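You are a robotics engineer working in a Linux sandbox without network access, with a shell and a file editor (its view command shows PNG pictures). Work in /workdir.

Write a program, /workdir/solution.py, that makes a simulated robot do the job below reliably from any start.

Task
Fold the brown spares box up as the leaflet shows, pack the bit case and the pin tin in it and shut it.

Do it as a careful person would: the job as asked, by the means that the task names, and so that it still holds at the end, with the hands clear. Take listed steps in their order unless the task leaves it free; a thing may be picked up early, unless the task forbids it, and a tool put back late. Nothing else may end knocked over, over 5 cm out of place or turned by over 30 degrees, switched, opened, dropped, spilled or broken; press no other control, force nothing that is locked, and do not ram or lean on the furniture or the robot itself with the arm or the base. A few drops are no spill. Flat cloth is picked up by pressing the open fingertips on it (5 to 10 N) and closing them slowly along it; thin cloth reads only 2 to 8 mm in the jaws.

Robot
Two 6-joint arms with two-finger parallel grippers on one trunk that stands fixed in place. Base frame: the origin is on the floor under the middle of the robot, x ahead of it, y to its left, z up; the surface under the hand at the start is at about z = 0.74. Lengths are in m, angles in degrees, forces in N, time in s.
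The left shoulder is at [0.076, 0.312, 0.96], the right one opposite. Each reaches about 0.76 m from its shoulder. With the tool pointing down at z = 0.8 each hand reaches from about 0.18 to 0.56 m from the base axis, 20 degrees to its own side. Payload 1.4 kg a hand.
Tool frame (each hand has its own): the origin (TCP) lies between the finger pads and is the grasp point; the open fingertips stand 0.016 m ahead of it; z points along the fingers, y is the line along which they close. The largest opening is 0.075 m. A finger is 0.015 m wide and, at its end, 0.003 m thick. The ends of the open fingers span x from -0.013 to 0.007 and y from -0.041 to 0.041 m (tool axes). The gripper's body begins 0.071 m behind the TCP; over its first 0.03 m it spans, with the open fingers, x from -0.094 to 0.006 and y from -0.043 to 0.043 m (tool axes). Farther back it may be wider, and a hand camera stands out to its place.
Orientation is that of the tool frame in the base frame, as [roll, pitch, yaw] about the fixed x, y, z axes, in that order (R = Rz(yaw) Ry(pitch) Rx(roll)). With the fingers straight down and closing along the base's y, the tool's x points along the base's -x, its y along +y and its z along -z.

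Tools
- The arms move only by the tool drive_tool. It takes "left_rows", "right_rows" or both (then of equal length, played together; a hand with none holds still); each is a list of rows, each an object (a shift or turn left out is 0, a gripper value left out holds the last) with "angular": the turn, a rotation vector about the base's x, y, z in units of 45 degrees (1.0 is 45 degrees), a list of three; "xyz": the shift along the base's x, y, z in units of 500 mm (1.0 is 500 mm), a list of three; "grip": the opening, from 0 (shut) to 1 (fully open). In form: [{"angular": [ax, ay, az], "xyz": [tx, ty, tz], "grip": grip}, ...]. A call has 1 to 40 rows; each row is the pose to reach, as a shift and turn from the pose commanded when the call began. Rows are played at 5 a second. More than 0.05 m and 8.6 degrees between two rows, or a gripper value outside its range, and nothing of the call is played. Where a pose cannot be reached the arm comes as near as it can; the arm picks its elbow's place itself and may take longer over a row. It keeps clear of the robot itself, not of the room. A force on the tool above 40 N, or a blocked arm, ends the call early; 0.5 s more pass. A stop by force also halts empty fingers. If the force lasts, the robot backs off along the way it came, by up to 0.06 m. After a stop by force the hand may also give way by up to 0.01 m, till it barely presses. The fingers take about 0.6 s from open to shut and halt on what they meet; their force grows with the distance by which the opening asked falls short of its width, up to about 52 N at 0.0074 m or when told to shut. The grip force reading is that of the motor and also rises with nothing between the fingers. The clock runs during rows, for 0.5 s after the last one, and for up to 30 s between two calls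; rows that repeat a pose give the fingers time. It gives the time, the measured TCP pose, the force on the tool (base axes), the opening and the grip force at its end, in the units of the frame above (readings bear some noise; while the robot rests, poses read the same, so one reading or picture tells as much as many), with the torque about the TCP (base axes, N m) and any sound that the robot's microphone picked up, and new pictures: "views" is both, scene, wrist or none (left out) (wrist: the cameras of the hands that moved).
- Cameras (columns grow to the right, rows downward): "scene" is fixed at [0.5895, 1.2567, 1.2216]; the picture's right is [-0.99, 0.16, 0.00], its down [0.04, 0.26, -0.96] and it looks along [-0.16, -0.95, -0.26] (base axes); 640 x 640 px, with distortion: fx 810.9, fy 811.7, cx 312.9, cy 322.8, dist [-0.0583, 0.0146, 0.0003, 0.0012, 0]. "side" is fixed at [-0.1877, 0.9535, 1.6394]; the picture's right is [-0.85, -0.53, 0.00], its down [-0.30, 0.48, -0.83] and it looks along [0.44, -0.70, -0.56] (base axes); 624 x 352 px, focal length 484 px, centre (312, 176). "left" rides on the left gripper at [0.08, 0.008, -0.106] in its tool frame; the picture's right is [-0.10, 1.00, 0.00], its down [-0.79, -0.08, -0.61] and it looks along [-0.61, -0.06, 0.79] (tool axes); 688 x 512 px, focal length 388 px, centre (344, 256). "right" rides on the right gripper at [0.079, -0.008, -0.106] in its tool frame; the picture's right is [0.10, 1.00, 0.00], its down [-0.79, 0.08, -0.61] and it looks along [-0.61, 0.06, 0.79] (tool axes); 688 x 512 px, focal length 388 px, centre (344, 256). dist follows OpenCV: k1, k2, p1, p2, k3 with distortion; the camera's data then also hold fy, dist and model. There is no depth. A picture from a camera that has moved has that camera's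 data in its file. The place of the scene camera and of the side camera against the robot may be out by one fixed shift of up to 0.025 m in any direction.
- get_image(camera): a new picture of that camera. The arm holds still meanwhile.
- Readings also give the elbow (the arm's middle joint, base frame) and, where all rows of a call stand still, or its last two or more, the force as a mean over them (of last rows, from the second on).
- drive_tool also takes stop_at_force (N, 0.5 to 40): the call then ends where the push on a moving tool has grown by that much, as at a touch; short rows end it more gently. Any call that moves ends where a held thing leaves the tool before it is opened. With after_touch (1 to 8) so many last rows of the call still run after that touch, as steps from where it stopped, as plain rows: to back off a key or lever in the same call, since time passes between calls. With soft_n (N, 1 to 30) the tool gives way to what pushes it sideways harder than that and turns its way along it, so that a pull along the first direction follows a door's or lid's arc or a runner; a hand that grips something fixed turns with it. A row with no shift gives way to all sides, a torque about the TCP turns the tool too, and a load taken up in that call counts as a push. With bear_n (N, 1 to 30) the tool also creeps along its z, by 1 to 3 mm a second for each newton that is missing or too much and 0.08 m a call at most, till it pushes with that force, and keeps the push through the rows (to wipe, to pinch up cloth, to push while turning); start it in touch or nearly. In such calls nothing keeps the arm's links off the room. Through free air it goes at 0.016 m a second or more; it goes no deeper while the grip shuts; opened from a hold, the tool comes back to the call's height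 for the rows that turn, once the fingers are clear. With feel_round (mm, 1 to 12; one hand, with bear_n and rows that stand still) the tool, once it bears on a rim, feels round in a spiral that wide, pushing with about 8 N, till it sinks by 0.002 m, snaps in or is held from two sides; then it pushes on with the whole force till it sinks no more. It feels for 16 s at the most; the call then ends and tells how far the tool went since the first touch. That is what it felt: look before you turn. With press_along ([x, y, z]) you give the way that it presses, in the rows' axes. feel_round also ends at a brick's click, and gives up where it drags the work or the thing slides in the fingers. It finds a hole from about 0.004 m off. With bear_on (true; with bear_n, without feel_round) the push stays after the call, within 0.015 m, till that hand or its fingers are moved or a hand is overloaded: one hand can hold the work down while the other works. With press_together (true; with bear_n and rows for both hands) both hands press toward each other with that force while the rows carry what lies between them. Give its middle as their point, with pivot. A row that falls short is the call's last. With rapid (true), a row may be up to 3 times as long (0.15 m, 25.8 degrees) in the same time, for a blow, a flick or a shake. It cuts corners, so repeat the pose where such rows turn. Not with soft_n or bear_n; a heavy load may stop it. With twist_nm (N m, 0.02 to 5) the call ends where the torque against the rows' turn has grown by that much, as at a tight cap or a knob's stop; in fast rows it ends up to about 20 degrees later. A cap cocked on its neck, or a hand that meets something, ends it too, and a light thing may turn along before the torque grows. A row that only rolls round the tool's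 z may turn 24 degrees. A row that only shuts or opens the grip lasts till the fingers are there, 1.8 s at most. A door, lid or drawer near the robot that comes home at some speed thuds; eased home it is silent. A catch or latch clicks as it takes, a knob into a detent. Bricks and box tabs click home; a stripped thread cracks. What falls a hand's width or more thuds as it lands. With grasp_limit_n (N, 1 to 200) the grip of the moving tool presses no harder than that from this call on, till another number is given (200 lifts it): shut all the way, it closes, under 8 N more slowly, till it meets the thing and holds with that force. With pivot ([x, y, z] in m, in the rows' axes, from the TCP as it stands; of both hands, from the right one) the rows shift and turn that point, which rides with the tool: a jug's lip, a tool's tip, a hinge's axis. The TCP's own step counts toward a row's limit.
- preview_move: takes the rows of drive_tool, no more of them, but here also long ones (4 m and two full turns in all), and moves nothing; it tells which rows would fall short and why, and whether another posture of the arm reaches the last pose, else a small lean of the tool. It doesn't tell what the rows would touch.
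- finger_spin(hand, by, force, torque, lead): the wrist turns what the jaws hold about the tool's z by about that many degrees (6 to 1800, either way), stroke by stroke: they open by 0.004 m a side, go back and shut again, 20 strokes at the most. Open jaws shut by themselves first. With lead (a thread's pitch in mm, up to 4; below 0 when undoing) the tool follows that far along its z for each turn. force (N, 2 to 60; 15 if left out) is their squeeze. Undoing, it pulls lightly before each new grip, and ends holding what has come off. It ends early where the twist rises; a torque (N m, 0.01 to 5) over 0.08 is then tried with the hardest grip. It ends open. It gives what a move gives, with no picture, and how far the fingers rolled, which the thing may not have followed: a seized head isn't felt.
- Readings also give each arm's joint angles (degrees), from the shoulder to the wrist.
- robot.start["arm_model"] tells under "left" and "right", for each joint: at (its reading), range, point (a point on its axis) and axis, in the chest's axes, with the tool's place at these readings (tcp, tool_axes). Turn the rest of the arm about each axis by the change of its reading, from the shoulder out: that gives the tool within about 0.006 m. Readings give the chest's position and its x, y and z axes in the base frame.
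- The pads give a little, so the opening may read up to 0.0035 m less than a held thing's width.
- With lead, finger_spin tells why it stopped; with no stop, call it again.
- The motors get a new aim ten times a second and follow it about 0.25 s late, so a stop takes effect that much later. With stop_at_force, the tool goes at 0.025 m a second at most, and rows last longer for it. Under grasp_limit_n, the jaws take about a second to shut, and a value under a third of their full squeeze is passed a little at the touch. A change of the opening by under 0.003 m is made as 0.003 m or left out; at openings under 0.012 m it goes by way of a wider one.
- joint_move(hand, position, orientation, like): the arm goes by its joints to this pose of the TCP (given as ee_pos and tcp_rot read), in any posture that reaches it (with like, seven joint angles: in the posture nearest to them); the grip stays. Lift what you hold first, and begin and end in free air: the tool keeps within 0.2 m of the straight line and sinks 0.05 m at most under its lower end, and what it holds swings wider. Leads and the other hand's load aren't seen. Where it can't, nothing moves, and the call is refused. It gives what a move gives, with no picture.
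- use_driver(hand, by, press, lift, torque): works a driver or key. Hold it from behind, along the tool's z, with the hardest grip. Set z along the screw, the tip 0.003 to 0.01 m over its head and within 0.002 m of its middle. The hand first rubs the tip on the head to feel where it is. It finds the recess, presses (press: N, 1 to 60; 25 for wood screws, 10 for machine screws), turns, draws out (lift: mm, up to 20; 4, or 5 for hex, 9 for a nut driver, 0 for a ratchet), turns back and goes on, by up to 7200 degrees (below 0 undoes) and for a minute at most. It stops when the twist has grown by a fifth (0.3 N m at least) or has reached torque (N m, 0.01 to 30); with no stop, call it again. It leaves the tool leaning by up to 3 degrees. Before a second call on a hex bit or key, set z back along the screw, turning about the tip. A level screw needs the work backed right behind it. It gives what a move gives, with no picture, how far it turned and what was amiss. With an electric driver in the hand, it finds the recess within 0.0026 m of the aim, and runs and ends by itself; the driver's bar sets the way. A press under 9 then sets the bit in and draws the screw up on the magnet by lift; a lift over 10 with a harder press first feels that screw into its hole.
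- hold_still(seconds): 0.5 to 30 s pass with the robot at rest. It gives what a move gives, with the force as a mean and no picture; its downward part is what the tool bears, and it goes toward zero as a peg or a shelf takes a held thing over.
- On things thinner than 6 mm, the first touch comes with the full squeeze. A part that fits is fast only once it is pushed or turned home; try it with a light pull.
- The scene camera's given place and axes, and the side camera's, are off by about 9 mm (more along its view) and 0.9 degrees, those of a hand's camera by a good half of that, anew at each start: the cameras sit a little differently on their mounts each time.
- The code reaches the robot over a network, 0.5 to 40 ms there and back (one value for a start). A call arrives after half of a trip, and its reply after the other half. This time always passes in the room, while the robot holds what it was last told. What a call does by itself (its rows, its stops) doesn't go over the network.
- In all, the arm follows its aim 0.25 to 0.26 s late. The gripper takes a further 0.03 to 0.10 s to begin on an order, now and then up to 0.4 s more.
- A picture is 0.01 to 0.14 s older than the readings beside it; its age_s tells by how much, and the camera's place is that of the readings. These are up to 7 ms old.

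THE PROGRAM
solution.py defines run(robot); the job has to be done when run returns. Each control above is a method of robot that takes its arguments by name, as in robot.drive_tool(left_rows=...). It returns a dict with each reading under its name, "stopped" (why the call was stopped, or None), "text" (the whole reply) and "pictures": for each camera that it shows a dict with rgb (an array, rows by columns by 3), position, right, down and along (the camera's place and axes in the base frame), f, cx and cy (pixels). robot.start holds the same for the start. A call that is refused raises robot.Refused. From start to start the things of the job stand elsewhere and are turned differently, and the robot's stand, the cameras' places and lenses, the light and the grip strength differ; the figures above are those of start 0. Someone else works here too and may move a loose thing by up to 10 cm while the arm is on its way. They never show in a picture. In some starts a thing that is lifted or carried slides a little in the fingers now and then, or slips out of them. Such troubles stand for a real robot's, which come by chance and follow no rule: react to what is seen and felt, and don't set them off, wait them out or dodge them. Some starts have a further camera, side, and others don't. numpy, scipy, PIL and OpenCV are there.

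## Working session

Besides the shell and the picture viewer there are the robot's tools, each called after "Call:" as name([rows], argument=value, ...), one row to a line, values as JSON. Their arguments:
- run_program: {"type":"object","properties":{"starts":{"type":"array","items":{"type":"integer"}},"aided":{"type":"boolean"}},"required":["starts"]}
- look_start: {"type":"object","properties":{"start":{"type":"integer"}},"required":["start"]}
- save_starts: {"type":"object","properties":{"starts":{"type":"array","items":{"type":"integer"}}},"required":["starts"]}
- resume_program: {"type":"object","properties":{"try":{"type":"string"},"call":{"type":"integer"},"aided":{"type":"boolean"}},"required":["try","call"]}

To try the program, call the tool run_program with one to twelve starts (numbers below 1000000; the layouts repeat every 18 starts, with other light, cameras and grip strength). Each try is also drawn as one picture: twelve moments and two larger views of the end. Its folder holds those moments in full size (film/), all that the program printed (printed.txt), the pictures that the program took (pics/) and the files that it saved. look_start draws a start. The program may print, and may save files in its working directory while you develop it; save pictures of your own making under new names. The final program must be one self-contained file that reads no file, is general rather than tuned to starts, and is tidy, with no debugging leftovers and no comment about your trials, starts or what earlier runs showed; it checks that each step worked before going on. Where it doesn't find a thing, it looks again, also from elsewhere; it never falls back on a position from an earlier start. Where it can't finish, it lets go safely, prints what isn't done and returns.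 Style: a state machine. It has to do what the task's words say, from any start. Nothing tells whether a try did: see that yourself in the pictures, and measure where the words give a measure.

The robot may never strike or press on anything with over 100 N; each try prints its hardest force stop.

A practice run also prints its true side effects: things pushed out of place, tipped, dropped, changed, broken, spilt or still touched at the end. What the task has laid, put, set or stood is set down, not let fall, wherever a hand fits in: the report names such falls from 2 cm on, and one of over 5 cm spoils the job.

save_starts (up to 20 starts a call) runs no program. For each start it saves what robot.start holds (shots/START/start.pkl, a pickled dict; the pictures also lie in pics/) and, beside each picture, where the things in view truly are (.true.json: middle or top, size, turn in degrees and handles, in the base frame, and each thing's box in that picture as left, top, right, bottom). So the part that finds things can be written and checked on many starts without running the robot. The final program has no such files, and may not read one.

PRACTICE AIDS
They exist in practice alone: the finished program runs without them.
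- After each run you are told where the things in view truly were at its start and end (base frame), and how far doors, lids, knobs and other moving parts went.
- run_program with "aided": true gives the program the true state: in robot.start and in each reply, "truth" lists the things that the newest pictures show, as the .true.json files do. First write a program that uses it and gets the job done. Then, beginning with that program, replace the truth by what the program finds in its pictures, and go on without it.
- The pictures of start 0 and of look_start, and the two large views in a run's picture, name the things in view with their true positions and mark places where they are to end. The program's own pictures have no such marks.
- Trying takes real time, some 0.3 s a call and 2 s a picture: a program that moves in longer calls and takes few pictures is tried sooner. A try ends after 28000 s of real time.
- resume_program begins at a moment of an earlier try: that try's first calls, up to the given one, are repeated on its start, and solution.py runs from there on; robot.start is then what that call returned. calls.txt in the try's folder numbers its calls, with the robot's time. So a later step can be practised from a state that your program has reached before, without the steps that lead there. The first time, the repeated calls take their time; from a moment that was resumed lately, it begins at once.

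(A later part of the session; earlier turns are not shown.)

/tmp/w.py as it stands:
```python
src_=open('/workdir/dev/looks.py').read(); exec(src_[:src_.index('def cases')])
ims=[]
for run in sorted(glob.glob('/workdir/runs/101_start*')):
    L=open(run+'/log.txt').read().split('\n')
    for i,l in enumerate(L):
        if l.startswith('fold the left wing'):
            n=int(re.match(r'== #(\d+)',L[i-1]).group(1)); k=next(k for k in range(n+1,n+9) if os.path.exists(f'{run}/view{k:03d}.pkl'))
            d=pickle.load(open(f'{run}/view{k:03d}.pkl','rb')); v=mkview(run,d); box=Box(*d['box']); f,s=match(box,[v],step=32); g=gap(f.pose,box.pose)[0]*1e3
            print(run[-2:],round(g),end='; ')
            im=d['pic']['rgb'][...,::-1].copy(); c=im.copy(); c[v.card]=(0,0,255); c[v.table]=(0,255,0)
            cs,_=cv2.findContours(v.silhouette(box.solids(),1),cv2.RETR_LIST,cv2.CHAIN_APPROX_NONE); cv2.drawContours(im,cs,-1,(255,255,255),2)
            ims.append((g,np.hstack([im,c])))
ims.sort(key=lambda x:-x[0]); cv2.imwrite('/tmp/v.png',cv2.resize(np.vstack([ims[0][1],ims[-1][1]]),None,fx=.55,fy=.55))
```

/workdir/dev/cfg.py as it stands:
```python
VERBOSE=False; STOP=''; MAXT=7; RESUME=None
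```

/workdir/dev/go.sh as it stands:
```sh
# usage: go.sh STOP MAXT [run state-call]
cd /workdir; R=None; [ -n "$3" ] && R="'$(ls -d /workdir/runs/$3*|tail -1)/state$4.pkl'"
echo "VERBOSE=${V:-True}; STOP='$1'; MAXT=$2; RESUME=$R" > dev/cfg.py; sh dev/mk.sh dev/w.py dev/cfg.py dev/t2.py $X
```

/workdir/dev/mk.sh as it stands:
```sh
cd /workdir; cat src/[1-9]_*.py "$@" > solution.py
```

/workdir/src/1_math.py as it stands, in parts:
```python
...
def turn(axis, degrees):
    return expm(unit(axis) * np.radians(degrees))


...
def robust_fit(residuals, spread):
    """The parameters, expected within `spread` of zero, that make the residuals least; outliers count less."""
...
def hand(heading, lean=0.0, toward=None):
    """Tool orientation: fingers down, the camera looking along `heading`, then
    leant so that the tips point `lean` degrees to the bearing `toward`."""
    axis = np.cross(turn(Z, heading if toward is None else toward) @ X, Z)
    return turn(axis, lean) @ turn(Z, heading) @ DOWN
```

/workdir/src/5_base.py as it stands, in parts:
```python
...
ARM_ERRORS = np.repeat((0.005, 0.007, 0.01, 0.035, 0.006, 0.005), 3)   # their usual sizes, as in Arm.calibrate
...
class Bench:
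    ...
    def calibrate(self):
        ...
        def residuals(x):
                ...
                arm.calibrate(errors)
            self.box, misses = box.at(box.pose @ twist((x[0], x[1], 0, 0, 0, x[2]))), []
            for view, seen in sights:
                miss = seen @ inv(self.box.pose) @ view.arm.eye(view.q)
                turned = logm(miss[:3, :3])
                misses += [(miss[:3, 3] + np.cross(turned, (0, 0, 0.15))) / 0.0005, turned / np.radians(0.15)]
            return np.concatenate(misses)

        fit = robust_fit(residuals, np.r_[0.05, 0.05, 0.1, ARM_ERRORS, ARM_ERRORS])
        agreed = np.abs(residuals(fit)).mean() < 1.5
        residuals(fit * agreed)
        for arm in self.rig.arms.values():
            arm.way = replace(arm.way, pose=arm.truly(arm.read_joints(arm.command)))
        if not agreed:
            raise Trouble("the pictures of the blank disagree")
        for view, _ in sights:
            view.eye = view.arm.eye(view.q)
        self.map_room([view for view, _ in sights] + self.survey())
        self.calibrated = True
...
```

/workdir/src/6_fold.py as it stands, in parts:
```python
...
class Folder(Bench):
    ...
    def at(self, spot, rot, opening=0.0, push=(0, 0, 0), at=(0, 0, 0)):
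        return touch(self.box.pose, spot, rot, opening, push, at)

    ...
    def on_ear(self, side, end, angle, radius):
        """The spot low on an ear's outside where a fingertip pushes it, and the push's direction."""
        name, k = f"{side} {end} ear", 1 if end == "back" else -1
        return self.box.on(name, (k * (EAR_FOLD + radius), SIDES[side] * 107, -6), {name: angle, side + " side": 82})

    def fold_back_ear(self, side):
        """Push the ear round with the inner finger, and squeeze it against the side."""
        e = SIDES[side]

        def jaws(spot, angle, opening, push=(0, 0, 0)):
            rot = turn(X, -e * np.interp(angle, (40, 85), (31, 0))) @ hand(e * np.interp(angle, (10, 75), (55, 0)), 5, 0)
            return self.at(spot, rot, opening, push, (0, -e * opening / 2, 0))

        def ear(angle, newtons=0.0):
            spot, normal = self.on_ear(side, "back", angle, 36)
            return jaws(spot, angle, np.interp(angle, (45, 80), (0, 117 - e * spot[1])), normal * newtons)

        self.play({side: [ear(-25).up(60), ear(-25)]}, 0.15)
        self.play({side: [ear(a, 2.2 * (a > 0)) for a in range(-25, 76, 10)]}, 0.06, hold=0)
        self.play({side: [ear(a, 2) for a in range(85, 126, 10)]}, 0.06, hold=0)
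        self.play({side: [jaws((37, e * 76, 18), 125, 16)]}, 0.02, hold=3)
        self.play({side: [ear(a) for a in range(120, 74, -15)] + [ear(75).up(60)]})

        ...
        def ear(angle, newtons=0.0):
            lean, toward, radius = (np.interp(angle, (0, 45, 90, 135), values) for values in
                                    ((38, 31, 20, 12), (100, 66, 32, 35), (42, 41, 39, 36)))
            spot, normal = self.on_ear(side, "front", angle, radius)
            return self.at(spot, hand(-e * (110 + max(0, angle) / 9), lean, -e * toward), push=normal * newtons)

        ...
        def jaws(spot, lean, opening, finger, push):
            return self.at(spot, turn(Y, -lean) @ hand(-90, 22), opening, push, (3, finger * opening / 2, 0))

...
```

```bash
cd /workdir; cat src/4_see.py; ls runs | tail -30
```

```text
# ---------------------------------------------------------------- seeing

COARSE = 4                          # pixels to a cell of the coarse search
CELL = 0.004                        # the table map's cell (m), ...
MAP_FROM, MAP_SHAPE = np.array([0.05, -0.6]), (210, 300)   # ... its first cell and its size
TABLE_HUE = np.array([-0.13, -0.17])                       # log(red / green) and log(blue / green) in white light
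ITEMS = {"bit case": (74.0, 46.0, 18.0), "pin tin": (62.0, 42.0, 18.0)}


class View:
    """A hand camera's picture, sorted by colour, with the joint readings it was taken at.
    The camera's colour cast is taken from how it shows the green table."""

    def __init__(self, picture, arm, q):
        self.arm, self.q, self.eye = arm, q, arm.eye(q)
        self.f, self.centre = picture["f"], np.array([picture["cx"], picture["cy"]])
        red, green, blue = cv2.split(cv2.GaussianBlur(picture["rgb"].astype(np.float32), (0, 0), 0.9) + 4)
        warm, cool, lit = np.log(red / green), np.log(blue / green), np.maximum(red, np.maximum(green, blue))
        greenish = (warm < 0.02) & (cool > -0.6) & (warm + cool < -0.16) & (lit > 50)
        if greenish.mean() > 0.05:
            arm.casts.append([np.median(warm[greenish]), np.median(cool[greenish])] - TABLE_HUE)
        cast = np.median(arm.casts, 0) if arm.casts else (0, 0)
        warm, cool = warm - cast[0], cool - cast[1]
        self.warmth = green * np.expm1(warm)
        self.table = (warm < -0.04) & (cool > -0.55) & (cool < 0.08) & (lit > 35)
        self.card = (warm > 0.115) & (cool > -0.12 - 2.1 * warm) & (cool < -0.12 - 0.6 * warm) & (lit > 55)
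        self.colour = {"bit case": (cool > 0.16) & (warm < -0.08) & (lit > 40),
                       "pin tin": (cool < -0.95) & (cool < -3.2 * warm) & (warm > 0.03) & (lit > 60)}
        self.glare = ~self.table & (lit > np.median(lit[greenish] if greenish.any() else lit)) | (lit > 240)
        self.votes = cv2.resize(self.card.astype(np.float32) - self.table, None, fx=1 / COARSE, fy=1 / COARSE,
                                interpolation=cv2.INTER_AREA)

    def project(self, points):
        seen = apply(inv(self.eye), points)
        return seen[..., :2] / np.maximum(seen[..., 2:], 0.02) * self.f + self.centre

    def silhouette(self, solids, scale):
        mask = np.zeros([round(n * scale) for n in self.table.shape], np.uint8)
        pixels = np.round(((self.project(np.vstack(solids)) + 0.5) * scale - 0.5) * 16).astype(np.int32)
        for corners in np.split(pixels, np.cumsum([len(solid) for solid in solids])[:-1]):
            cv2.fillConvexPoly(mask, cv2.convexHull(corners), 1, shift=4)
        return mask

    def sample(self, image, pixels, scale=1):
        at = (pixels + 0.5) * scale - 0.5
        return map_coordinates(image.astype(np.float32), [at[..., 1], at[..., 0]], order=1)

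    def mapped(self, mask, height=0.0):
        """A mask of the picture as a map of the level plane so high above the table."""
        cells = MAP_FROM + np.moveaxis(np.indices(MAP_SHAPE), 0, -1) * CELL
        return self.sample(mask, self.project(np.dstack([cells, np.full(MAP_SHAPE, TABLE + height)]))) > 0.5

    def unproject(self, pixels, height):
        rays = np.c_[(pixels - self.centre) / self.f, np.ones(len(pixels))] @ self.eye[:3, :3].T
        return self.eye[:3, 3] + rays * (TABLE + height - self.eye[2, 3]) / np.minimum(rays[:, 2:], -0.05)


def match(box, views, creases=(), step=16.0):
    """Shift the box and bend the given creases until its silhouette covers the most card
    and the least table. Gives the box and its score."""
    expected = box

    def score(trial):
        solids = trial.solids()
        covered = sum(view.votes[view.silhouette(solids, 1 / COARSE) > 0].sum() for view in views)
        return covered - sum(min(abs(trial[name] - expected[name]), 30) for name in creases)

    best = score(box)
    while step > 1.5:
        middle = np.vstack(box.solids()).mean(0)
        trials = []
        for s in (step, -step):
            trials += [box.at(pose(p=axis * s * MM) @ box.pose) for axis in (X, Y)]
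            trials += [box.at(about(middle, Z, s / 2) @ box.pose)]
            trials += [box.bent({name: np.clip(box[name] + k * s, 0, 105)}) for name in creases for k in (1, 4)]
        scores = [score(trial) for trial in trials]
        if max(scores) > best:
            box, best = trials[np.argmax(scores)], max(scores)
        else:
            step /= 2
    return box, best


def outline_errors(view, box, reach):
    """Seek the border between card and table within `reach` pixels of the box's outline.
    Gives the edge points, their panels, their normals in the picture and the borders' distances."""
    points, directions, names = box.edges()
    pixels = view.project(points)
    along = view.project(points + directions * MM) - pixels
    normals = along[:, ::-1] * (1, -1) / (np.linalg.norm(along, axis=1, keepdims=True) + 1e-9)
    mask = view.silhouette(box.solids(), 2)
    outward = view.sample(mask, pixels - 1.2 * normals, 2) - view.sample(mask, pixels + 1.2 * normals, 2)
    keep = (np.abs(outward) > 0.7) & (pixels > 4).all(1) & (pixels < np.array(view.table.shape[::-1]) - 5).all(1)
    points, names, pixels, normals = points[keep], names[keep], pixels[keep], (normals * np.sign(outward)[:, None])[keep]

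    steps = np.arange(-reach - 1.5, reach + 1.6, 0.5)
    profile = view.sample(view.warmth, pixels[:, None] + steps[:, None] * normals[:, None])
    drop, steps = profile[:, :-4] - profile[:, 4:], steps[2:-2]
    i = np.clip((drop * np.exp(-0.5 * (steps / reach) ** 2)).argmax(1), 1, len(steps) - 2)
    before, peak, after = (drop[np.arange(len(i)), i + k] for k in (-1, 0, 1))
    errors = steps[i] + 0.25 * np.clip((before - after) / np.minimum(before - 2 * peak + after, -1e-6), -2, 2)
    found = pixels + errors[:, None] * normals
    good = ((peak > 9) & (view.sample(view.table, found + 3 * normals) > 0.5)
            & (view.sample(view.card, found - 3 * normals) + view.sample(view.card, found - 6 * normals) > 0.5))
    return points[good], names[good], normals[good], errors[good]


def refine(box, views, creases=(), free=(0, 1, 5), reaches=(10, 6, 4, 3)):
    """Fit the box's pose (the `free` ones of three shifts and three turns) and the given creases
    to the borders seen. Gives the box, the number of borders and the share of them that it meets."""
    expected, errors = box, np.zeros(0)
    stiffness = np.r_[np.array([1 / 0.02] * 3 + [1 / 0.1] * 3)[list(free)], [1 / 0.02] * len(creases)] ** 2
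    for reach in reaches:
        frames, origin, rates, errors = box.frames(), box.pose[:3, 3], [], []
        for view in views:
            points, names, normals, error = outline_errors(view, box, reach)
            seen = apply(inv(view.eye), points)
            slope = np.c_[normals, -(normals * seen[:, :2]).sum(1) / seen[:, 2]] * view.f / seen[:, 2:]
            slope = slope @ view.eye[:3, :3].T
            columns = [np.c_[slope, np.cross(points - origin, slope)][:, free]]
            for name in creases:
                _, point, axis, _ = PANELS[name]
                lever = points - apply(frames[name], np.r_[point, CARD / 2] * MM)
                moves = np.isin(names, [panel for panel in PANELS if name in lineage(panel)])
                columns.append((moves * (np.cross(lever, slope) @ frames[name][:3, :3] @ axis))[:, None])
            rates.append(np.hstack(columns))
            errors.append(error)
        rates, errors = np.vstack(rates), np.concatenate(errors)
        if len(errors) < 30:
            return box, len(errors), 0.0
        pull = np.r_[np.zeros(len(free)), [np.radians(expected[name] - box[name]) for name in creases]]
        change = np.zeros(len(pull))
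        for _ in range(6):
            weights = 1 / (1 + ((errors - rates @ change) / (reach / 3)) ** 2)
            change = np.linalg.solve(rates.T * weights @ rates + np.diag(stiffness),
                                     rates.T @ (weights * errors) + stiffness * pull)
        errors = errors - rates @ change
        motion = np.zeros(6)
        motion[list(free)] = change[:len(free)]
        box = box.at(pose(expm(motion[3:]) @ box.pose[:3, :3], origin + motion[:3]))
        box = box.bent({name: box[name] + np.degrees(d) for name, d in zip(creases, change[len(free):])})
    return box, len(errors), np.mean(np.abs(errors) < 2.5)


def fitted(guesses, views, creases):
    """The best of the guesses, matched and refined."""
    placed = [match(guess, views)[0] for guess in guesses]
    box = max((match(guess, views, creases) for guess in guesses + placed), key=lambda found: found[1])[0]
    return refine(box, views, creases)


def search(box, views):
    """The box's pose with nothing known of where it stands, or None if there is no card in sight."""
    seen = [(view.mapped(view.card), view.mapped(view.table)) for view in views]
    cells = sum(card.astype(int) - table for card, table in seen) > 0
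    cells[round((0.68 - MAP_FROM[0]) / CELL):] = False
    cells = cv2.morphologyEx(cells.astype(np.uint8), cv2.MORPH_OPEN, np.ones((9, 9), np.uint8))
    count, _, stats, middles = cv2.connectedComponentsWithStats(cells)
    if count < 2:
        return None
    middle = MAP_FROM + middles[1 + stats[1:, cv2.CC_STAT_AREA].argmax()][::-1] * CELL
    offset = pose(p=-np.vstack(box.at(np.eye(4)).solids()).mean(0) * (1, 1, 0))
    return max((match(box.at(on_table(*middle, yaw) @ offset), views, step=32) for yaw in range(0, 360, 45)),
               key=lambda found: found[1])[0]


def patches(colour, glare):
    """The outlines (pixels) of a colour's patches, each without and with the glare that adjoins it."""
    for mask in (colour, colour | glare):
        mask = cv2.morphologyEx(mask.astype(np.uint8), cv2.MORPH_OPEN, np.ones((2, 2), np.uint8))
        labels = cv2.connectedComponents(cv2.dilate(mask, np.ones((9, 9), np.uint8)))[1] * mask
        for label in 1 + np.flatnonzero(np.bincount(labels[colour])[1:] >= 150):
            yield cv2.convexHull(np.argwhere(labels == label)[:, ::-1].astype(np.float32))[:, 0]


def find_item(name, view):
    """The pose of an item lying on the table (x along its length) and how far its
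    outline is from the item's size (mm), or None."""
    length, width, height = ITEMS[name]
    found = []
    for pixels in patches(view.colour[name], view.glare):
        top, waist = ((view.unproject(pixels, h * MM)[:, :2] / MM).astype(np.float32) for h in (height, height / 2))
        area, overlap = cv2.intersectConvexConvex(top, waist)
        if area > 0.3 * length * width:
            middle, size, yaw = cv2.minAreaRect(overlap)
            misfit = abs(max(size) - length) + abs(min(size) - width)
            found.append((on_table(*np.array(middle) * MM, yaw + 90 * (size[0] < size[1])), misfit))
    return min(found, key=lambda item: item[1], default=None)


def item_solid(name, where):
    length, width, height = ITEMS[name]
    return apply(where, np.array(list(product((-length / 2, length / 2), (-width / 2, width / 2), (0, height)))) * MM)


def footprint(solids):
    """The table map's cells under the solids."""
    cells = np.zeros(MAP_SHAPE, np.uint8)
    for solid in solids:
        corners = np.round((solid[:, 1::-1] - MAP_FROM[::-1]) / CELL).astype(np.int32)
        cv2.fillConvexPoly(cells, cv2.convexHull(corners), 1)
    return cells > 0


def distance_to(cells):
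    """Each cell's distance to the given ones (m); negative among them."""
    outside, inside = (cv2.distanceTransform(mask.astype(np.uint8), cv2.DIST_L2, 5) for mask in (~cells, cells))
    return np.clip(outside - inside, -1e3, 1e3) * CELL


def look_up(table_map, points):
    return map_coordinates(table_map, ((points[:, :2] - MAP_FROM) / CELL).T, order=1, mode="nearest")


098_start56
098_start57
098_start59
099_start59
100_start59
101_start73
101_start74
101_start76
101_start78
101_start79
101_start80
101_start81
101_start82
101_start85
101_start86
101_start88
101_start89
102_start74
103_start72
103_start73
103_start74
103_start75
103_start77
103_start83
103_start84
103_start87
103_start91
103_start92
103_start94
103_start98
```

```bash
cd /workdir; grep -n -A14 'fold the right ears' runs/103_start74/log.txt | cut -c1-190 | head -70; cat dev/lg.sh
```

```text
71:fold the right ears in
72-  #154 l [-1.8 50.4  4.7] F[ 0  1 23] w0.0/43  box[1 -0 0]
73-  #156 r [ 66.6 -57.6  23. ] F[-4 -3  0] w47.6/0 rbe=38 rs=71 box[0 -0 -1]
74-  #157 r [ 28.5 -69.3  16.9] F[ 2  2 -2] w56.8/0  box[0 -0 -1]
75-  #158 rs=86 box[0 -0 -1]
76-  #159 rs=79 box[0 -0 -1]
77-  #161 r [-29.9 -74.2  22.6] F[-1  1  1] w0.0/44 rfe=151 rs=71 box[0 -0 -1]
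78-  #162 rfe=85 box[0 -1 -1]
79-  #163 r [  2.2 -94.1  33.9] F[-1 -4  1] w0.0/45 rs=92 box[0 -0 -1]
80-  #164 rs=79 box[0 -0 -1]
81-   refine 484 1.0
82-  #168 t=337 saw [386.8  89.6] 0.3 box[0 -1 -1] rs=85/79 rfe=87/85 rbe=32/38 
83-== #168 t=337 real=447 bc [ 364.2 -240.4] err[ 1.1 -0.2] 1 pt [344.7 390.2] err[-2.   3.2] 0
84:fold the right ears in
85-  #173 l [-4.7 50.2  4.6] F[ 0  1 22] w0.0/41  box[0 -1 -1]
86-  #175 r [ 70.8 -56.7  22.9] F[-1 -2  0] w48.0/0 rbe=57 rs=66 box[0 -2 -1]
87-  #176 r [ 28.8 -70.3  16.1] F[ 0  0 -2] w56.8/0 rbe=38 rs=69 box[0 -2 -1]
88-  #177 rs=89 box[0 -2 -1]
89-  #178 rs=79 box[0 -2 -1]
90-  #179 r [ -0.5 -95.1  32.3] F[ 0 -4  1] w0.0/41 rs=92 box[0 -2 -1]
91-  #180 rs=79 box[0 -2 -1]
92-   refine 487 0.99
93-  #184 t=374 saw [386.5  89.2] 0.0 box[1 -2 -0] rs=86/79 rfe=86/85 rbe=32/38 
94-== #184 t=374 real=492 bc [ 364.2 -240.4] err[ 1.1 -0.2] 1 pt [344.7 390.2] err[-2.   3.2] 0
95:fold the right ears in
96-  #189 l [-3.3 50.9  5. ] F[-1  2 23] w0.0/43  box[1 -2 -0]
97-  #191 r [ 70.9 -53.6  22. ] F[-2 -2  0] w48.4/0 rbe=69 rs=64 box[1 -2 -0]
98-  #192 r [ 53.3 -64.   20.3] F[ 4 -1  0] w56.4/0 rbe=39 box[-5 -5 -4]
99-  #193 rbe=31 rs=91 box[-5 -5 -4]
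100-  #194 rs=79 box[-5 -5 -4]
101-  #195 r [ -0.3 -97.7  30.1] F[ 0 -4  1] w0.0/44 rs=92 box[-5 -4 -4]
102-  #196 rs=79 box[-5 -4 -4]
103-   refine 476 1.0
104-  #200 t=412 saw [380.7  86.2] -4.0 box[1 -2 -0] rs=83/79 rfe=86/85 rbe=31/32 
105-== #200 t=412 real=539 bc [ 364.2 -240.4] err[ 1.1 -0.2] 1 pt [344.7 390.2] err[-2.   3.2] 0
106:fold the right ears in
107-  #205 l [-3.5 50.7  5. ] F[ 0 -1 21] w0.0/43  box[1 -2 -0]
108-  #207 r [ 68.8 -57.6  22. ] F[-1 -4  0] w47.2/0 rbe=43 rs=69 box[1 -2 -0]
109-  #208 r [ 28.1 -71.2  14.9] F[-2 -1  0] w58.4/0 rbe=39 box[-0 -2 -0]
110-  #209 rs=87 box[-0 -2 -0]
111-  #210 rs=79 box[-0 -2 -0]
112-  #211 r [  2.6 -94.7  29.8] F[ 0 -4  2] w0.0/42 rs=92 box[-0 -2 -0]
113-  #212 rs=79 box[-0 -2 -0]
114-   refine 479 1.0
115-  #216 t=449 saw [380.   85.6] -4.4 box[0 -1 0] rs=84/79 rfe=85/85 rbe=32/39 
116-== #216 t=449 real=583 bc [ 364.2 -240.4] err[ 1.1 -0.2] 1 pt [344.7 390.2] err[-2.   3.2] 0
117-== #217 t=453 real=586 bc [ 364.2 -240.4] err[ 1.1 -0.2] 1 pt [344.7 390.2] err[-2.   3.2] 0
118:Not done: fold the right ears in; fold the front up; roll the front over until its tabs click; fold the back up; crease the lid; fold the left wing in; fold the right wing in; fold the f
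cd /workdir; date; for r in $(ls -d runs/*|tail -${1:-1}); do echo "--- $r"; grep -v -E '^  #[0-9]* ([lr] \[|[a-z]*=| *box|t=)|refine|^==|heard: click|^off' $r/log.txt | cut -c1-${2:-140} | sed -E 's/^(cal rms [0-9.]+ mean [0-9.]+ [0-9]+).*/\1/; s/ the / /g; s/^fold //; s/ out of way//; s/ over until.*//; s/put box in place/put/' | tr '\n' ';' | sed 's/;  /\n  /g'; echo; done
```

```bash
cd /workdir; for r in runs/103_* runs/101_*; do echo -n "${r##*t} "; grep -A22 'fold the right ears' $r/log.txt | grep -o -E 'rbe=[0-9]+(/[0-9]+)?' | head -4 | tr '\n' ' '; echo -n ' | '; grep -A22 'fold the left ears' $r/log.txt | grep -o -E 'lbe=[0-9]+(/[0-9]+)?' | head -4 | tr '\n' ' '; echo; done
```

```text
72 rbe=102 rbe=146 rbe=161 rbe=91  | lbe=101 lbe=146 lbe=162 lbe=92 
73 rbe=101 rbe=148 rbe=162 rbe=92  | lbe=101 lbe=144 lbe=161 lbe=91 
74 rbe=38 rbe=32/38 rbe=57 rbe=38  | lbe=100 lbe=145 lbe=161 lbe=91 
75 rbe=99 rbe=143 rbe=162 rbe=92  | lbe=102 lbe=144 lbe=160 lbe=90 
77 rbe=100 rbe=148 rbe=163 rbe=92  | lbe=97 lbe=143 lbe=162 lbe=92 
83 rbe=101 rbe=149 rbe=164 rbe=93  | lbe=100 lbe=142 lbe=160 lbe=91 
84 rbe=101 rbe=147 rbe=162 rbe=92  | lbe=102 lbe=144 lbe=163 lbe=92 
87 rbe=100 rbe=147 rbe=164 rbe=93  | lbe=101 lbe=144 lbe=163 lbe=92 
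91 rbe=103 rbe=148 rbe=162 rbe=92  | lbe=102 lbe=145 lbe=163 lbe=92 
92 rbe=100 rbe=146 rbe=162 rbe=91  | lbe=99 lbe=145 lbe=161 lbe=91 
94 rbe=100 rbe=148 rbe=163 rbe=93  | lbe=98 lbe=142 lbe=161 lbe=91 
98 rbe=102 rbe=149 rbe=163 rbe=92  | lbe=102 lbe=146 lbe=163 lbe=92 
73 rbe=101 rbe=147 rbe=161 rbe=91  | lbe=101 lbe=146 lbe=162 lbe=92 
74 rbe=92 rbe=140 rbe=159 rbe=90  | lbe=99 lbe=146 lbe=161 lbe=91 
76 rbe=98 rbe=148 rbe=163 rbe=92  | lbe=102 lbe=145 lbe=162 lbe=91 
78 rbe=102 rbe=147 rbe=161 rbe=91  | lbe=101 lbe=145 lbe=161 lbe=91 
79 rbe=100 rbe=147 rbe=160 rbe=90  | lbe=103 lbe=145 lbe=163 lbe=93 
80 rbe=99 rbe=144 rbe=160 rbe=89  | lbe=99 lbe=144 lbe=163 lbe=92 
81 rbe=102 rbe=149 rbe=164 rbe=92  | lbe=102 lbe=145 lbe=163 lbe=92 
82 rbe=98 rbe=145 rbe=161 rbe=91  | lbe=103 lbe=144 lbe=162 lbe=92 
85 rbe=97 rbe=144 rbe=161 rbe=91  | lbe=100 lbe=143 lbe=161 lbe=91 
86 rbe=99 rbe=145 rbe=162 rbe=91  | lbe=104 lbe=146 lbe=164 lbe=92 
88 rbe=104 rbe=148 rbe=163 rbe=92  | lbe=100 lbe=145 lbe=162 lbe=92 
89 rbe=96 rbe=142 rbe=161 rbe=91  | lbe=98 lbe=146 lbe=163 lbe=92 
```

```bash
cd /workdir; grep -h '^cal' runs/10[13]_*/log.txt | cut -c1-32 | tr '\n' ';'; echo; ls dev; ls runs/103_start73 | head -40 | tr '\n' ' '
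```

```text
cal rms 1.30 mean 0.96 18 [-3.  ;cal rms 0.95 mean 0.74 17 [-2.  ;cal rms 1.31 mean 0.92 18 [ 0.6 ;cal rms 0.91 mean 0.70 18 [-1.4 ;cal rms 1.04 mean 0.77 17 [-2.3 ;cal rms 1.10 mean 0.79 17 [ 2.5 ;cal rms 1.06 mean 0.76 17 [-0.9 ;cal rms 0.89 mean 0.71 16 [-2.6 ;cal rms 0.88 mean 0.67 18 [-2.8 ;cal rms 1.13 mean 0.82 18 [ 0.3 ;cal rms 1.01 mean 0.74 17 [ 0.6 ;cal rms 0.80 mean 0.62 16 [ 1.9 ;cal rms 0.96 mean 0.72 18 [ 1.  ;cal rms 3.42 mean 1.55 18 [-3.1 ;cal rms 1.03 mean 0.75 17 [-2.5 ;cal rms 0.96 mean 0.74 17 [-2.  ;cal rms 1.19 mean 0.87 18 [-1.1 ;cal rms 0.96 mean 0.78 18 [-0.9 ;cal rms 18.30 mean 4.62 18 [ 0.5;cal rms 1.71 mean 0.92 16 [ 0.6 ;cal rms 0.86 mean 0.66 16 [ 3.  ;cal rms 0.81 mean 0.62 17 [ 3.7 ;cal rms 1.19 mean 0.88 18 [ 1.7 ;cal rms 0.95 mean 0.76 17 [-2.  ;cal rms 1.19 mean 0.90 15 [-9.3 ;cal rms 1.06 mean 0.81 18 [-3.9 ;
6_fold_forks.py
6_fold_twist.py
__pycache__
a.py
b.sh
cal2.py
cal3.py
cal4.py
cal5.py
calfit.py
cfg.py
collect.py
d.py
dry.py
dry2.py
e.py
flat.py
go.sh
it.py
kin.py
lg.sh
lib0.py
looks.py
mk.sh
mont.py
moved.py
o.py
off.py
ov.py
p1_math.py
p2_arm.py
p3_box.py
prev.py
single.py
split.py
steps.py
t1.py
t2.py
top.py
tr.sh
w.py
x.py
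x_rig.py
z.py
calls.txt film film.png log.txt pics printed.txt solution.py state102.pkl state115.pkl state127.pkl state136.pkl state146.pkl state156.pkl state166.pkl state176.pkl state195.pkl state214.pkl state232.pkl state259.pkl state270.pkl state286.pkl state304.pkl state322.pkl state343.pkl state360.pkl state377.pkl state394.pkl state411.pkl state412.pkl view002.pkl view003.pkl view005.pkl view006.pkl view009.pkl view011.pkl view013.pkl view015.pkl view017.pkl view019.pkl view021.pkl 
```

```bash
cd /workdir; python3 - <<'E'
import re
p='src/5_base.py'; s=open(p).read()
old='''        fit = robust_fit(residuals, np.r_[0.05, 0.05, 0.1, ARM_ERRORS, ARM_ERRORS])
        agreed = np.abs(residuals(fit)).mean() < 1.5
'''
new='''        for spare in (2, 1, 0):
            fit = robust_fit(residuals, np.r_[0.05, 0.05, 0.1, ARM_ERRORS, ARM_ERRORS])
            misfits = np.abs(residuals(fit)).reshape(-1, 6).mean(1)
            if not spare or misfits.max() < 3:
                break
            del sights[misfits.argmax()]
        agreed = misfits.mean() < 1.5
'''
assert old in s; open(p,'w').write(s.replace(old,new))
p='src/6_fold.py'; s=open(p).read()
old='''            rot = turn(X, -e * np.interp(angle, (40, 85), (31, 0))) @ hand(e * np.interp(angle, (10, 75), (55, 0)), 5, 0)
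            return self.at(spot, rot, opening, push, (0, -e * opening / 2, 0))
'''
new='''            tilt, heading = np.interp(angle, (40, 85), (31, 0)), np.interp(angle, (10, 75), (55, 0))
            rot = turn(X, -e * tilt) @ hand(e * heading, 5, 0)
            return self.at(spot, rot, opening, push, (0, -e * opening / 2, 0))
'''
assert old in s; s=s.replace(old,new)
old='''self.on_ear(side, "back", angle, 36)
            return jaws(spot, angle, np.interp(angle, (45, 80), (0, 117 - e * spot[1])), normal * newtons)'''
new='''self.on_ear(side, "back", angle, np.interp(angle, (15, 45, 75, 105), (36, 31, 31, 36)))
            return jaws(spot, angle, np.interp(angle, (40, 74), (0, 117 - e * spot[1])), normal * newtons)'''
assert old in s; s=s.replace(old,new)
s=s.replace('ear(a, 2.2 * (a > 0))','ear(a, 1.7 * (a > 0))')
open(p,'w').write(s)
E
awk 'length>120{print FILENAME": "FNR": "length}' src/*.py; cat runs/103_start74/calls.txt | sed -n '148,156p'; ls runs/103_start74/state*; V=True sh dev/go.sh 'front up' 3 103_start74 146; cat dev/cfg.py
```

```text
src/4_see.py: 94: 121
148 282.6 s get_image
149 282.7 s get_image
150 286.7 s drive_tool
151 286.7 s get_image
152 288.1 s drive_tool
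153 289.3 s drive_tool
154 291.8 s drive_tool
155 294.8 s drive_tool
156 299.0 s drive_tool
runs/103_start74/state100.pkl
runs/103_start74/state110.pkl
runs/103_start74/state120.pkl
runs/103_start74/state130.pkl
runs/103_start74/state149.pkl
runs/103_start74/state168.pkl
runs/103_start74/state184.pkl
runs/103_start74/state200.pkl
runs/103_start74/state216.pkl
runs/103_start74/state217.pkl
runs/103_start74/state53.pkl
runs/103_start74/state66.pkl
runs/103_start74/state78.pkl
runs/103_start74/state90.pkl
VERBOSE=True; STOP='front up'; MAXT=3; RESUME='/workdir/runs/103_start74/state146.pkl'
```

```bash
cd /workdir; python3 - <<'E'
p='src/4_see.py'; s=open(p).read()
old='''    points, names, pixels, normals = points[keep], names[keep], pixels[keep], (normals * np.sign(outward)[:, None])[keep]
'''
new='''    normals = normals * np.sign(outward)[:, None]
    points, names, pixels, normals = points[keep], names[keep], pixels[keep], normals[keep]
'''
assert old in s; open(p,'w').write(s.replace(old,new))
E
V=True sh dev/go.sh 'front up' 3 103_start74 149; cat dev/cfg.py
```

```text
VERBOSE=True; STOP='front up'; MAXT=3; RESUME='/workdir/runs/103_start74/state149.pkl'
```

Call:
resume_program(try="103_start74", call=149, aided=true)

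```text
start 74: the program ran to its end; ended at 337 s after 19 calls; force stops 0; side effects: none; picture: runs/104_start74/film.png
truly, at the start (base frame, m): brown spares box middle [0.296, -0.055, 0.741], turned -71.0 degrees; bit case middle [0.367, -0.245, 0.749], turned 76.0 degrees; brown spares box inside top [0.298, -0.054, 0.743], turned -71.0 degrees; pin tin middle [0.408, 0.18, 0.749], turned 64.0 degrees; brown spares box left back ear middle [0.337, 0.079, 0.741], turned to 0.0 degrees (shut 90.0, open 0.0); brown spares box left side middle [0.259, 0.052, 0.741], turned to 0.0 degrees (shut 90.0, open 0.0); brown spares box left lid wing middle [0.418, 0.096, 0.741], turned to 0.0 degrees (shut 90.0, open 0.0); brown spares box back wall middle [0.375, -0.028, 0.741], turned to -0.0 degrees (shut 90.0, open 0.0); brown spares box right front ear middle [0.252, -0.189, 0.741], turned to -0.0 degrees (shut 90.0, open 0.0); brown spares box left front ear middle [0.179, 0.024, 0.741], turned to -0.0 degrees (shut 90.0, open 0.0); brown spares box right side middle [0.333, -0.162, 0.741], turned to 0.0 degrees (shut 90.0, open 0.0); brown spares box lid middle [0.449, -0.002, 0.741], turned to -0.0 degrees (shut 90.0, open 0.0); brown spares box front wall middle [0.217, -0.082, 0.741], turned to -0.0 degrees (shut 90.0, open 0.0); brown spares box wall top middle [0.194, -0.09, 0.741], turned to -0.0 degrees (shut 90.0, open 0.0); brown spares box right back ear middle [0.411, -0.134, 0.741], turned to 0.0 degrees (shut 90.0, open 0.0); brown spares box inner wall middle [0.171, -0.098, 0.741], turned to 0.0 degrees (shut 90.0, open 0.0)
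truly, at the end (base frame, m): brown spares box middle [0.39, 0.085, 0.741], turned -89.0 degrees; bit case middle [0.367, -0.245, 0.749], turned 76.0 degrees; brown spares box inside top [0.392, 0.085, 0.743], turned -89.0 degrees; pin tin middle [0.348, 0.384, 0.749], turned 17.0 degrees; brown spares box left side middle [0.389, 0.181, 0.763], turned to 77.9 degrees (shut 90.0, open 0.0); brown spares box right side middle [0.391, -0.011, 0.763], turned to 78.9 degrees (shut 90.0, open 0.0); brown spares box left front ear middle [0.329, 0.154, 0.768], turned to 85.6 degrees (shut 90.0, open 0.0); brown spares box right front ear middle [0.33, 0.015, 0.768], turned to 84.8 degrees (shut 90.0, open 0.0); brown spares box left back ear middle [0.447, 0.158, 0.768], turned to 91.1 degrees (shut 90.0, open 0.0); brown spares box right back ear middle [0.449, 0.014, 0.767], turned to 90.4 degrees (shut 90.0, open 0.0); brown spares box front wall middle [0.307, 0.084, 0.742], turned to 0.1 degrees (shut 90.0, open 0.0); brown spares box back wall middle [0.473, 0.086, 0.742], turned to 0.1 degrees (shut 90.0, open 0.0); brown spares box wall top middle [0.282, 0.084, 0.742], turned to -0.0 degrees (shut 90.0, open 0.0); brown spares box inner wall middle [0.257, 0.084, 0.742], turned to -0.0 degrees (shut 90.0, open 0.0); brown spares box left lid wing middle [0.553, 0.189, 0.742], turned to 0.0 degrees (shut 90.0, open 0.0); brown spares box right lid wing middle [0.555, -0.016, 0.742], turned to 0.0 degrees (shut 90.0, open 0.0)
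truly, parts that move: brown spares box left back ear turns from 90 (shut) to 0 (open) degrees: 0 at the start, -2.3 to 161.3 on the way, 91.1 at the end; brown spares box left side turns from 90 (shut) to 0 (open) degrees: 0 at the start, -0.1 to 135.5 on the way, 77.9 at the end; brown spares box left lid wing turns from 90 (shut) to 0 (open) degrees: 0 at the start, 0 to 0 on the way, 0 at the end; brown spares box back wall turns from 90 (shut) to 0 (open) degrees: -0 at the start, -0 to 0.3 on the way, 0.1 at the end; brown spares box right front ear turns from 90 (shut) to 0 (open) degrees: -0 at the start, -5.5 to 150.7 on the way, 84.8 at the end; brown spares box left front ear turns from 90 (shut) to 0 (open) degrees: -0 at the start, -2.3 to 151.7 on the way, 85.6 at the end; brown spares box right side turns from 90 (shut) to 0 (open) degrees: 0 at the start, 0 to 137.1 on the way, 78.9 at the end; brown spares box lid turns from 90 (shut) to 0 (open) degrees: -0 at the start, -0.1 to -0 on the way, -0.1 at the end
calls 168 real 81 troubles 0 == #168 t=336 real=81 bc [ 364.2 -240.4] err[ 1.1 -0.2] 1 pt [344.7 390.2] err[-2.   3.2] 0
```

```bash
cd /workdir; cut -c1-170 runs/104_start74/log.txt; V=False sh dev/go.sh '' 8; cp solution.py /tmp/dev104.py
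```

```text
== #149 t=283 real=0 bc [ 364.2 -240.4] err[ 1.1 -0.2] 1 pt [344.7 390.2] err[-2.   3.2] 0
fold the right ears in
  #150 r [  -0.1 -150.4  108.3] F[ 1  0 -1] w0.0/41 l [ 0.1 48.1 80.3] F[-1  1  0] w0.0/44  box[1 -0 0]
  #152 l [ 0.  48.1 80.3] F[0 0 1] w0.0/44  box[1 -0 0]
  #153 l [ 0.7 48.7 16.9] F[1 1 0] w0.0/44  box[1 -0 0]
  #154 l [-2.1 50.1  4.5] F[ 1  1 22] w0.0/44  box[1 -0 0]
  #155 r [  85.9 -115.5   13.9] F[-1  0  0] w0.0/41  box[1 -0 0]
  #156 r [ 65.6 -60.6  24.2] F[-2 -1  0] w51.6/0 rbe=97 rs=82 box[1 -0 0]
  #157 r [ 33.3 -68.3  15.9] F[ 5  3 -1] w57.6/0 rbe=144 rs=80 box[1 -0 0]
  #158 r [ 34.5 -79.7  15.2] F[2 0 0] w16.4/1 rbe=160 rs=87 box[1 -0 0]
  #159 r [ 75.  -68.7  78.9] F[-3 -2  0] w50.8/0 rbe=90 rs=75 box[1 -0 0]
  #160 r [ -93.7 -116.7   13. ] F[0 0 0] w0.0/44  box[1 -0 0]
  #161 r [-29.7 -73.8  21.9] F[-1  0  0] w0.0/44 rfe=151 rs=71 box[1 -0 0]
  #162 r [-91.9 -70.8  79.2] F[0 0 0] w0.0/43 rfe=85 box[1 -0 0]
  #163 r [  1.5 -93.7  30.6] F[ 0 -4  0] w0.0/44 rs=92 box[1 -0 0]
  #164 r [   1.  -130.8   87.4] F[1 0 0] w0.0/44 rs=79 box[1 -0 0]
  #165 l [ 0.  47.1 71.9] F[ 0 -1 -1] w0.0/44  box[1 -0 0]
   refine 500 1.0
  #168 t=336 saw [387.2  89.9] 0.5 box[1 -1 0] rs=84/79 rfe=86/85 rbe=89/90 
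== #168 t=336 real=81 bc [ 364.2 -240.4] err[ 1.1 -0.2] 1 pt [344.7 390.2] err[-2.   3.2] 0
```

Call:
run_program(starts=[100,101,102,103,104,105,106,107,108,109,110,111], aided=true)

```text
start 100: the program ran to its end; ended at 983 s after 514 calls; force stops 0; side effects: none; picture: runs/105_start100/film.png
truly, at the start (base frame, m): brown spares box middle [0.317, -0.077, 0.741], turned -65.0 degrees; bit case middle [0.457, -0.245, 0.749], turned -25.0 degrees; brown spares box inside top [0.319, -0.076, 0.743], turned -65.0 degrees; pin tin middle [0.342, 0.172, 0.749], turned 87.0 degrees; brown spares box left side middle [0.269, 0.026, 0.741], turned to 0.0 degrees (shut 90.0, open 0.0); brown spares box left back ear middle [0.344, 0.06, 0.741], turned to 0.0 degrees (shut 90.0, open 0.0); brown spares box left front ear middle [0.192, -0.01, 0.741], turned to -0.0 degrees (shut 90.0, open 0.0); brown spares box right front ear middle [0.287, -0.215, 0.741], turned to -0.0 degrees (shut 90.0, open 0.0); brown spares box front wall middle [0.241, -0.112, 0.741], turned to -0.0 degrees (shut 90.0, open 0.0); brown spares box right side middle [0.365, -0.18, 0.741], turned to 0.0 degrees (shut 90.0, open 0.0); brown spares box wall top middle [0.219, -0.122, 0.741], turned to -0.0 degrees (shut 90.0, open 0.0); brown spares box inner wall middle [0.197, -0.133, 0.741], turned to 0.0 degrees (shut 90.0, open 0.0); brown spares box left lid wing middle [0.423, 0.085, 0.741], turned to 0.0 degrees (shut 90.0, open 0.0); brown spares box back wall middle [0.393, -0.042, 0.741], turned to -0.0 degrees (shut 90.0, open 0.0); brown spares box right back ear middle [0.439, -0.145, 0.741], turned to 0.0 degrees (shut 90.0, open 0.0); brown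 spares box lid middle [0.463, -0.009, 0.741], turned to -0.0 degrees (shut 90.0, open 0.0)
truly, at the end (base frame, m): brown spares box middle [0.324, 0.154, 0.741], turned -94.0 degrees; bit case middle [0.341, 0.116, 0.752], turned -2.0 degrees; brown spares box inside top [0.326, 0.154, 0.743], turned -94.0 degrees; pin tin middle [0.335, 0.182, 0.752], turned -4.0 degrees; brown spares box left lid wing middle [0.411, 0.232, 0.834], turned to 102.5 degrees (shut 90.0, open 0.0); brown spares box left front ear middle [0.268, 0.229, 0.769], turned to 82.8 degrees (shut 90.0, open 0.0); brown spares box lid flap middle [0.416, 0.148, 0.9], turned to 40.7 degrees (shut 90.0, open 0.0); brown spares box inner wall middle [0.256, 0.159, 0.79], turned to 61.4 degrees (shut 90.0, open 0.0); brown spares box left side middle [0.331, 0.251, 0.763], turned to 76.2 degrees (shut 90.0, open 0.0); brown spares box wall top middle [0.236, 0.161, 0.779], turned to 45.3 degrees (shut 90.0, open 0.0); brown spares box left back ear middle [0.387, 0.223, 0.768], turned to 92.2 degrees (shut 90.0, open 0.0); brown spares box lid middle [0.42, 0.147, 0.83], turned to 37.2 degrees (shut 90.0, open 0.0); brown spares box front wall middle [0.249, 0.16, 0.758], turned to 51.1 degrees (shut 90.0, open 0.0); brown spares box back wall middle [0.4, 0.149, 0.757], turned to 47.4 degrees (shut 90.0, open 0.0); brown spares box right front ear middle [0.259, 0.089, 0.768], turned to 84.9 degrees (shut 90.0, open 0.0); brown spares box right lid wing middle [0.399, 0.056, 0.834], turned to 69.2 degrees (shut 90.0, open 0.0)
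truly, parts that move: brown spares box left side turns from 90 (shut) to 0 (open) degrees: 0 at the start, 0 to 132 on the way, 76.2 at the end; brown spares box left back ear turns from 90 (shut) to 0 (open) degrees: 0 at the start, 0 to 165.2 on the way, 92.2 at the end; brown spares box left front ear turns from 90 (shut) to 0 (open) degrees: -0 at the start, -0 to 147.7 on the way, 82.8 at the end; brown spares box right front ear turns from 90 (shut) to 0 (open) degrees: -0 at the start, -3.7 to 151.5 on the way, 84.9 at the end; brown spares box front wall turns from 90 (shut) to 0 (open) degrees: -0 at the start, -0 to 90.9 on the way, 51.1 at the end; brown spares box right side turns from 90 (shut) to 0 (open) degrees: 0 at the start, 0 to 136.2 on the way, 78.1 at the end; brown spares box wall top turns from 90 (shut) to 0 (open) degrees: -0 at the start, -0 to 87.7 on the way, 45.3 at the end; brown spares box inner wall turns from 90 (shut) to 0 (open) degrees: 0 at the start, 0 to 108.6 on the way, 61.4 at the end
calls 514 real 1428 troubles 8   trouble: the box is not where it was

start 101: the program ran to its end; ended at 555 s after 296 calls; force stops 4, the hardest at 40 N; side effects: none; picture: runs/105_start101/film.png
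truly, at the start (base frame, m): brown spares box middle [0.457, 0.059, 0.741], turned 163.0 degrees; bit case middle [0.609, -0.18, 0.749], turned 4.0 degrees; brown spares box inside top [0.456, 0.057, 0.743], turned 163.0 degrees; pin tin middle [0.635, 0.152, 0.749], turned 112.0 degrees; brown spares box right front ear middle [0.375, 0.174, 0.741], turned to -0.0 degrees (shut 90.0, open 0.0); brown spares box right side middle [0.349, 0.092, 0.741], turned to 0.0 degrees (shut 90.0, open 0.0); brown spares box wall top middle [0.489, 0.162, 0.741], turned to -0.0 degrees (shut 90.0, open 0.0); brown spares box front wall middle [0.482, 0.138, 0.741], turned to -0.0 degrees (shut 90.0, open 0.0); brown spares box inner wall middle [0.496, 0.185, 0.741], turned to 0.0 degrees (shut 90.0, open 0.0); brown spares box right back ear middle [0.325, 0.013, 0.741], turned to 0.0 degrees (shut 90.0, open 0.0); box leaflet middle [0.626, -0.468, 0.873], turned -93.0 degrees; brown spares box back wall middle [0.432, -0.021, 0.741], turned to -0.0 degrees (shut 90.0, open 0.0); brown spares box right lid wing middle [0.31, -0.067, 0.741], turned to 0.0 degrees (shut 90.0, open 0.0); brown spares box left front ear middle [0.59, 0.106, 0.741], turned to -0.0 degrees (shut 90.0, open 0.0); brown spares box left side middle [0.565, 0.025, 0.741], turned to 0.0 degrees (shut 90.0, open 0.0); brown spares box lid middle [0.409, -0.095, 0.741], turned to -0.0 degrees (shut 90.0, open 0.0)
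truly, at the end (base frame, m): brown spares box middle [0.377, 0.09, 0.741], turned -88.0 degrees; bit case middle [0.609, -0.18, 0.749], turned 4.0 degrees; brown spares box inside top [0.379, 0.09, 0.743], turned -88.0 degrees; pin tin middle [0.343, 0.398, 0.749], turned 111.0 degrees; brown spares box left front ear middle [0.316, 0.159, 0.768], turned to 86.4 degrees (shut 90.0, open 0.0); brown spares box left side middle [0.375, 0.187, 0.763], turned to 77.2 degrees (shut 90.0, open 0.0); brown spares box inner wall middle [0.245, 0.087, 0.742], turned to 0.2 degrees (shut 90.0, open 0.0); brown spares box left back ear middle [0.434, 0.164, 0.768], turned to 89.4 degrees (shut 90.0, open 0.0); brown spares box wall top middle [0.269, 0.088, 0.742], turned to -0.1 degrees (shut 90.0, open 0.0); brown spares box front wall middle [0.294, 0.088, 0.742], turned to 0.1 degrees (shut 90.0, open 0.0); brown spares box right front ear middle [0.321, 0.013, 0.772], turned to 89.4 degrees (shut 90.0, open 0.0); brown spares box right side middle [0.38, -0.01, 0.761], turned to 65.3 degrees (shut 90.0, open 0.0); brown spares box back wall middle [0.461, 0.093, 0.741], turned to 0.0 degrees (shut 90.0, open 0.0); brown spares box left lid wing middle [0.539, 0.197, 0.742], turned to 0.9 degrees (shut 90.0, open 0.0); brown spares box right back ear middle [0.436, 0.014, 0.771], turned to 93.0 degrees (shut 90.0, open 0.0)
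truly, parts that move: brown spares box right front ear turns from 90 (shut) to 0 (open) degrees: -0 at the start, -2.6 to 158.9 on the way, 89.4 at the end; brown spares box right side turns from 90 (shut) to 0 (open) degrees: 0 at the start, -0.1 to 135.6 on the way, 65.3 at the end; brown spares box wall top turns from 90 (shut) to 0 (open) degrees: -0 at the start, -0.2 to -0 on the way, -0.1 at the end; brown spares box front wall turns from 90 (shut) to 0 (open) degrees: -0 at the start, -0.1 to 0.3 on the way, 0.1 at the end; brown spares box inner wall turns from 90 (shut) to 0 (open) degrees: 0 at the start, 0 to 0.3 on the way, 0.2 at the end; brown spares box right back ear turns from 90 (shut) to 0 (open) degrees: 0 at the start, -2.5 to 164.8 on the way, 93 at the end; brown spares box back wall turns from 90 (shut) to 0 (open) degrees: -0 at the start, -0.3 to 1 on the way, 0 at the end; brown spares box right lid wing turns from 90 (shut) to 0 (open) degrees: 0 at the start, 0 to 1 on the way, 0.8 at the end
calls 296 real 768 troubles 6 Not done: fold the front up; roll the front over until its tabs click; fold the back up; crease the lid; fold the left wing in; fold the right wing in; fold the flap in; pack the bit case; pack the pi

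start 102: the program ran to its end; ended at 810 s after 392 calls; force stops 1, the hardest at 40 N; side effects: none; picture: runs/105_start102/film.png
truly, at the start (base frame, m): brown spares box middle [0.295, 0.058, 0.741], turned -96.0 degrees; bit case middle [0.466, -0.145, 0.749], turned 157.0 degrees; brown spares box inside top [0.297, 0.058, 0.743], turned -96.0 degrees; pin tin middle [0.35, 0.321, 0.749], turned 86.0 degrees; box leaflet middle [0.426, -0.421, 0.873], turned -83.0 degrees; brown spares box left side middle [0.307, 0.17, 0.741], turned to 0.0 degrees (shut 90.0, open 0.0); brown spares box left back ear middle [0.389, 0.162, 0.741], turned to 0.0 degrees (shut 90.0, open 0.0); brown spares box left front ear middle [0.222, 0.179, 0.741], turned to -0.0 degrees (shut 90.0, open 0.0); brown spares box left lid wing middle [0.469, 0.143, 0.741], turned to 0.0 degrees (shut 90.0, open 0.0); brown spares box back wall middle [0.378, 0.049, 0.741], turned to -0.0 degrees (shut 90.0, open 0.0); brown spares box front wall middle [0.212, 0.066, 0.741], turned to -0.0 degrees (shut 90.0, open 0.0); brown spares box wall top middle [0.188, 0.069, 0.741], turned to -0.0 degrees (shut 90.0, open 0.0); brown spares box lid middle [0.456, 0.041, 0.741], turned to -0.0 degrees (shut 90.0, open 0.0); brown spares box inner wall middle [0.163, 0.072, 0.741], turned to 0.0 degrees (shut 90.0, open 0.0); brown spares box lid flap middle [0.529, 0.034, 0.741], turned to 0.0 degrees (shut 90.0, open 0.0); brown spares box right side middle [0.284, -0.055, 0.741], turned to 0.0 degrees (shut 90.0, open 0.0)
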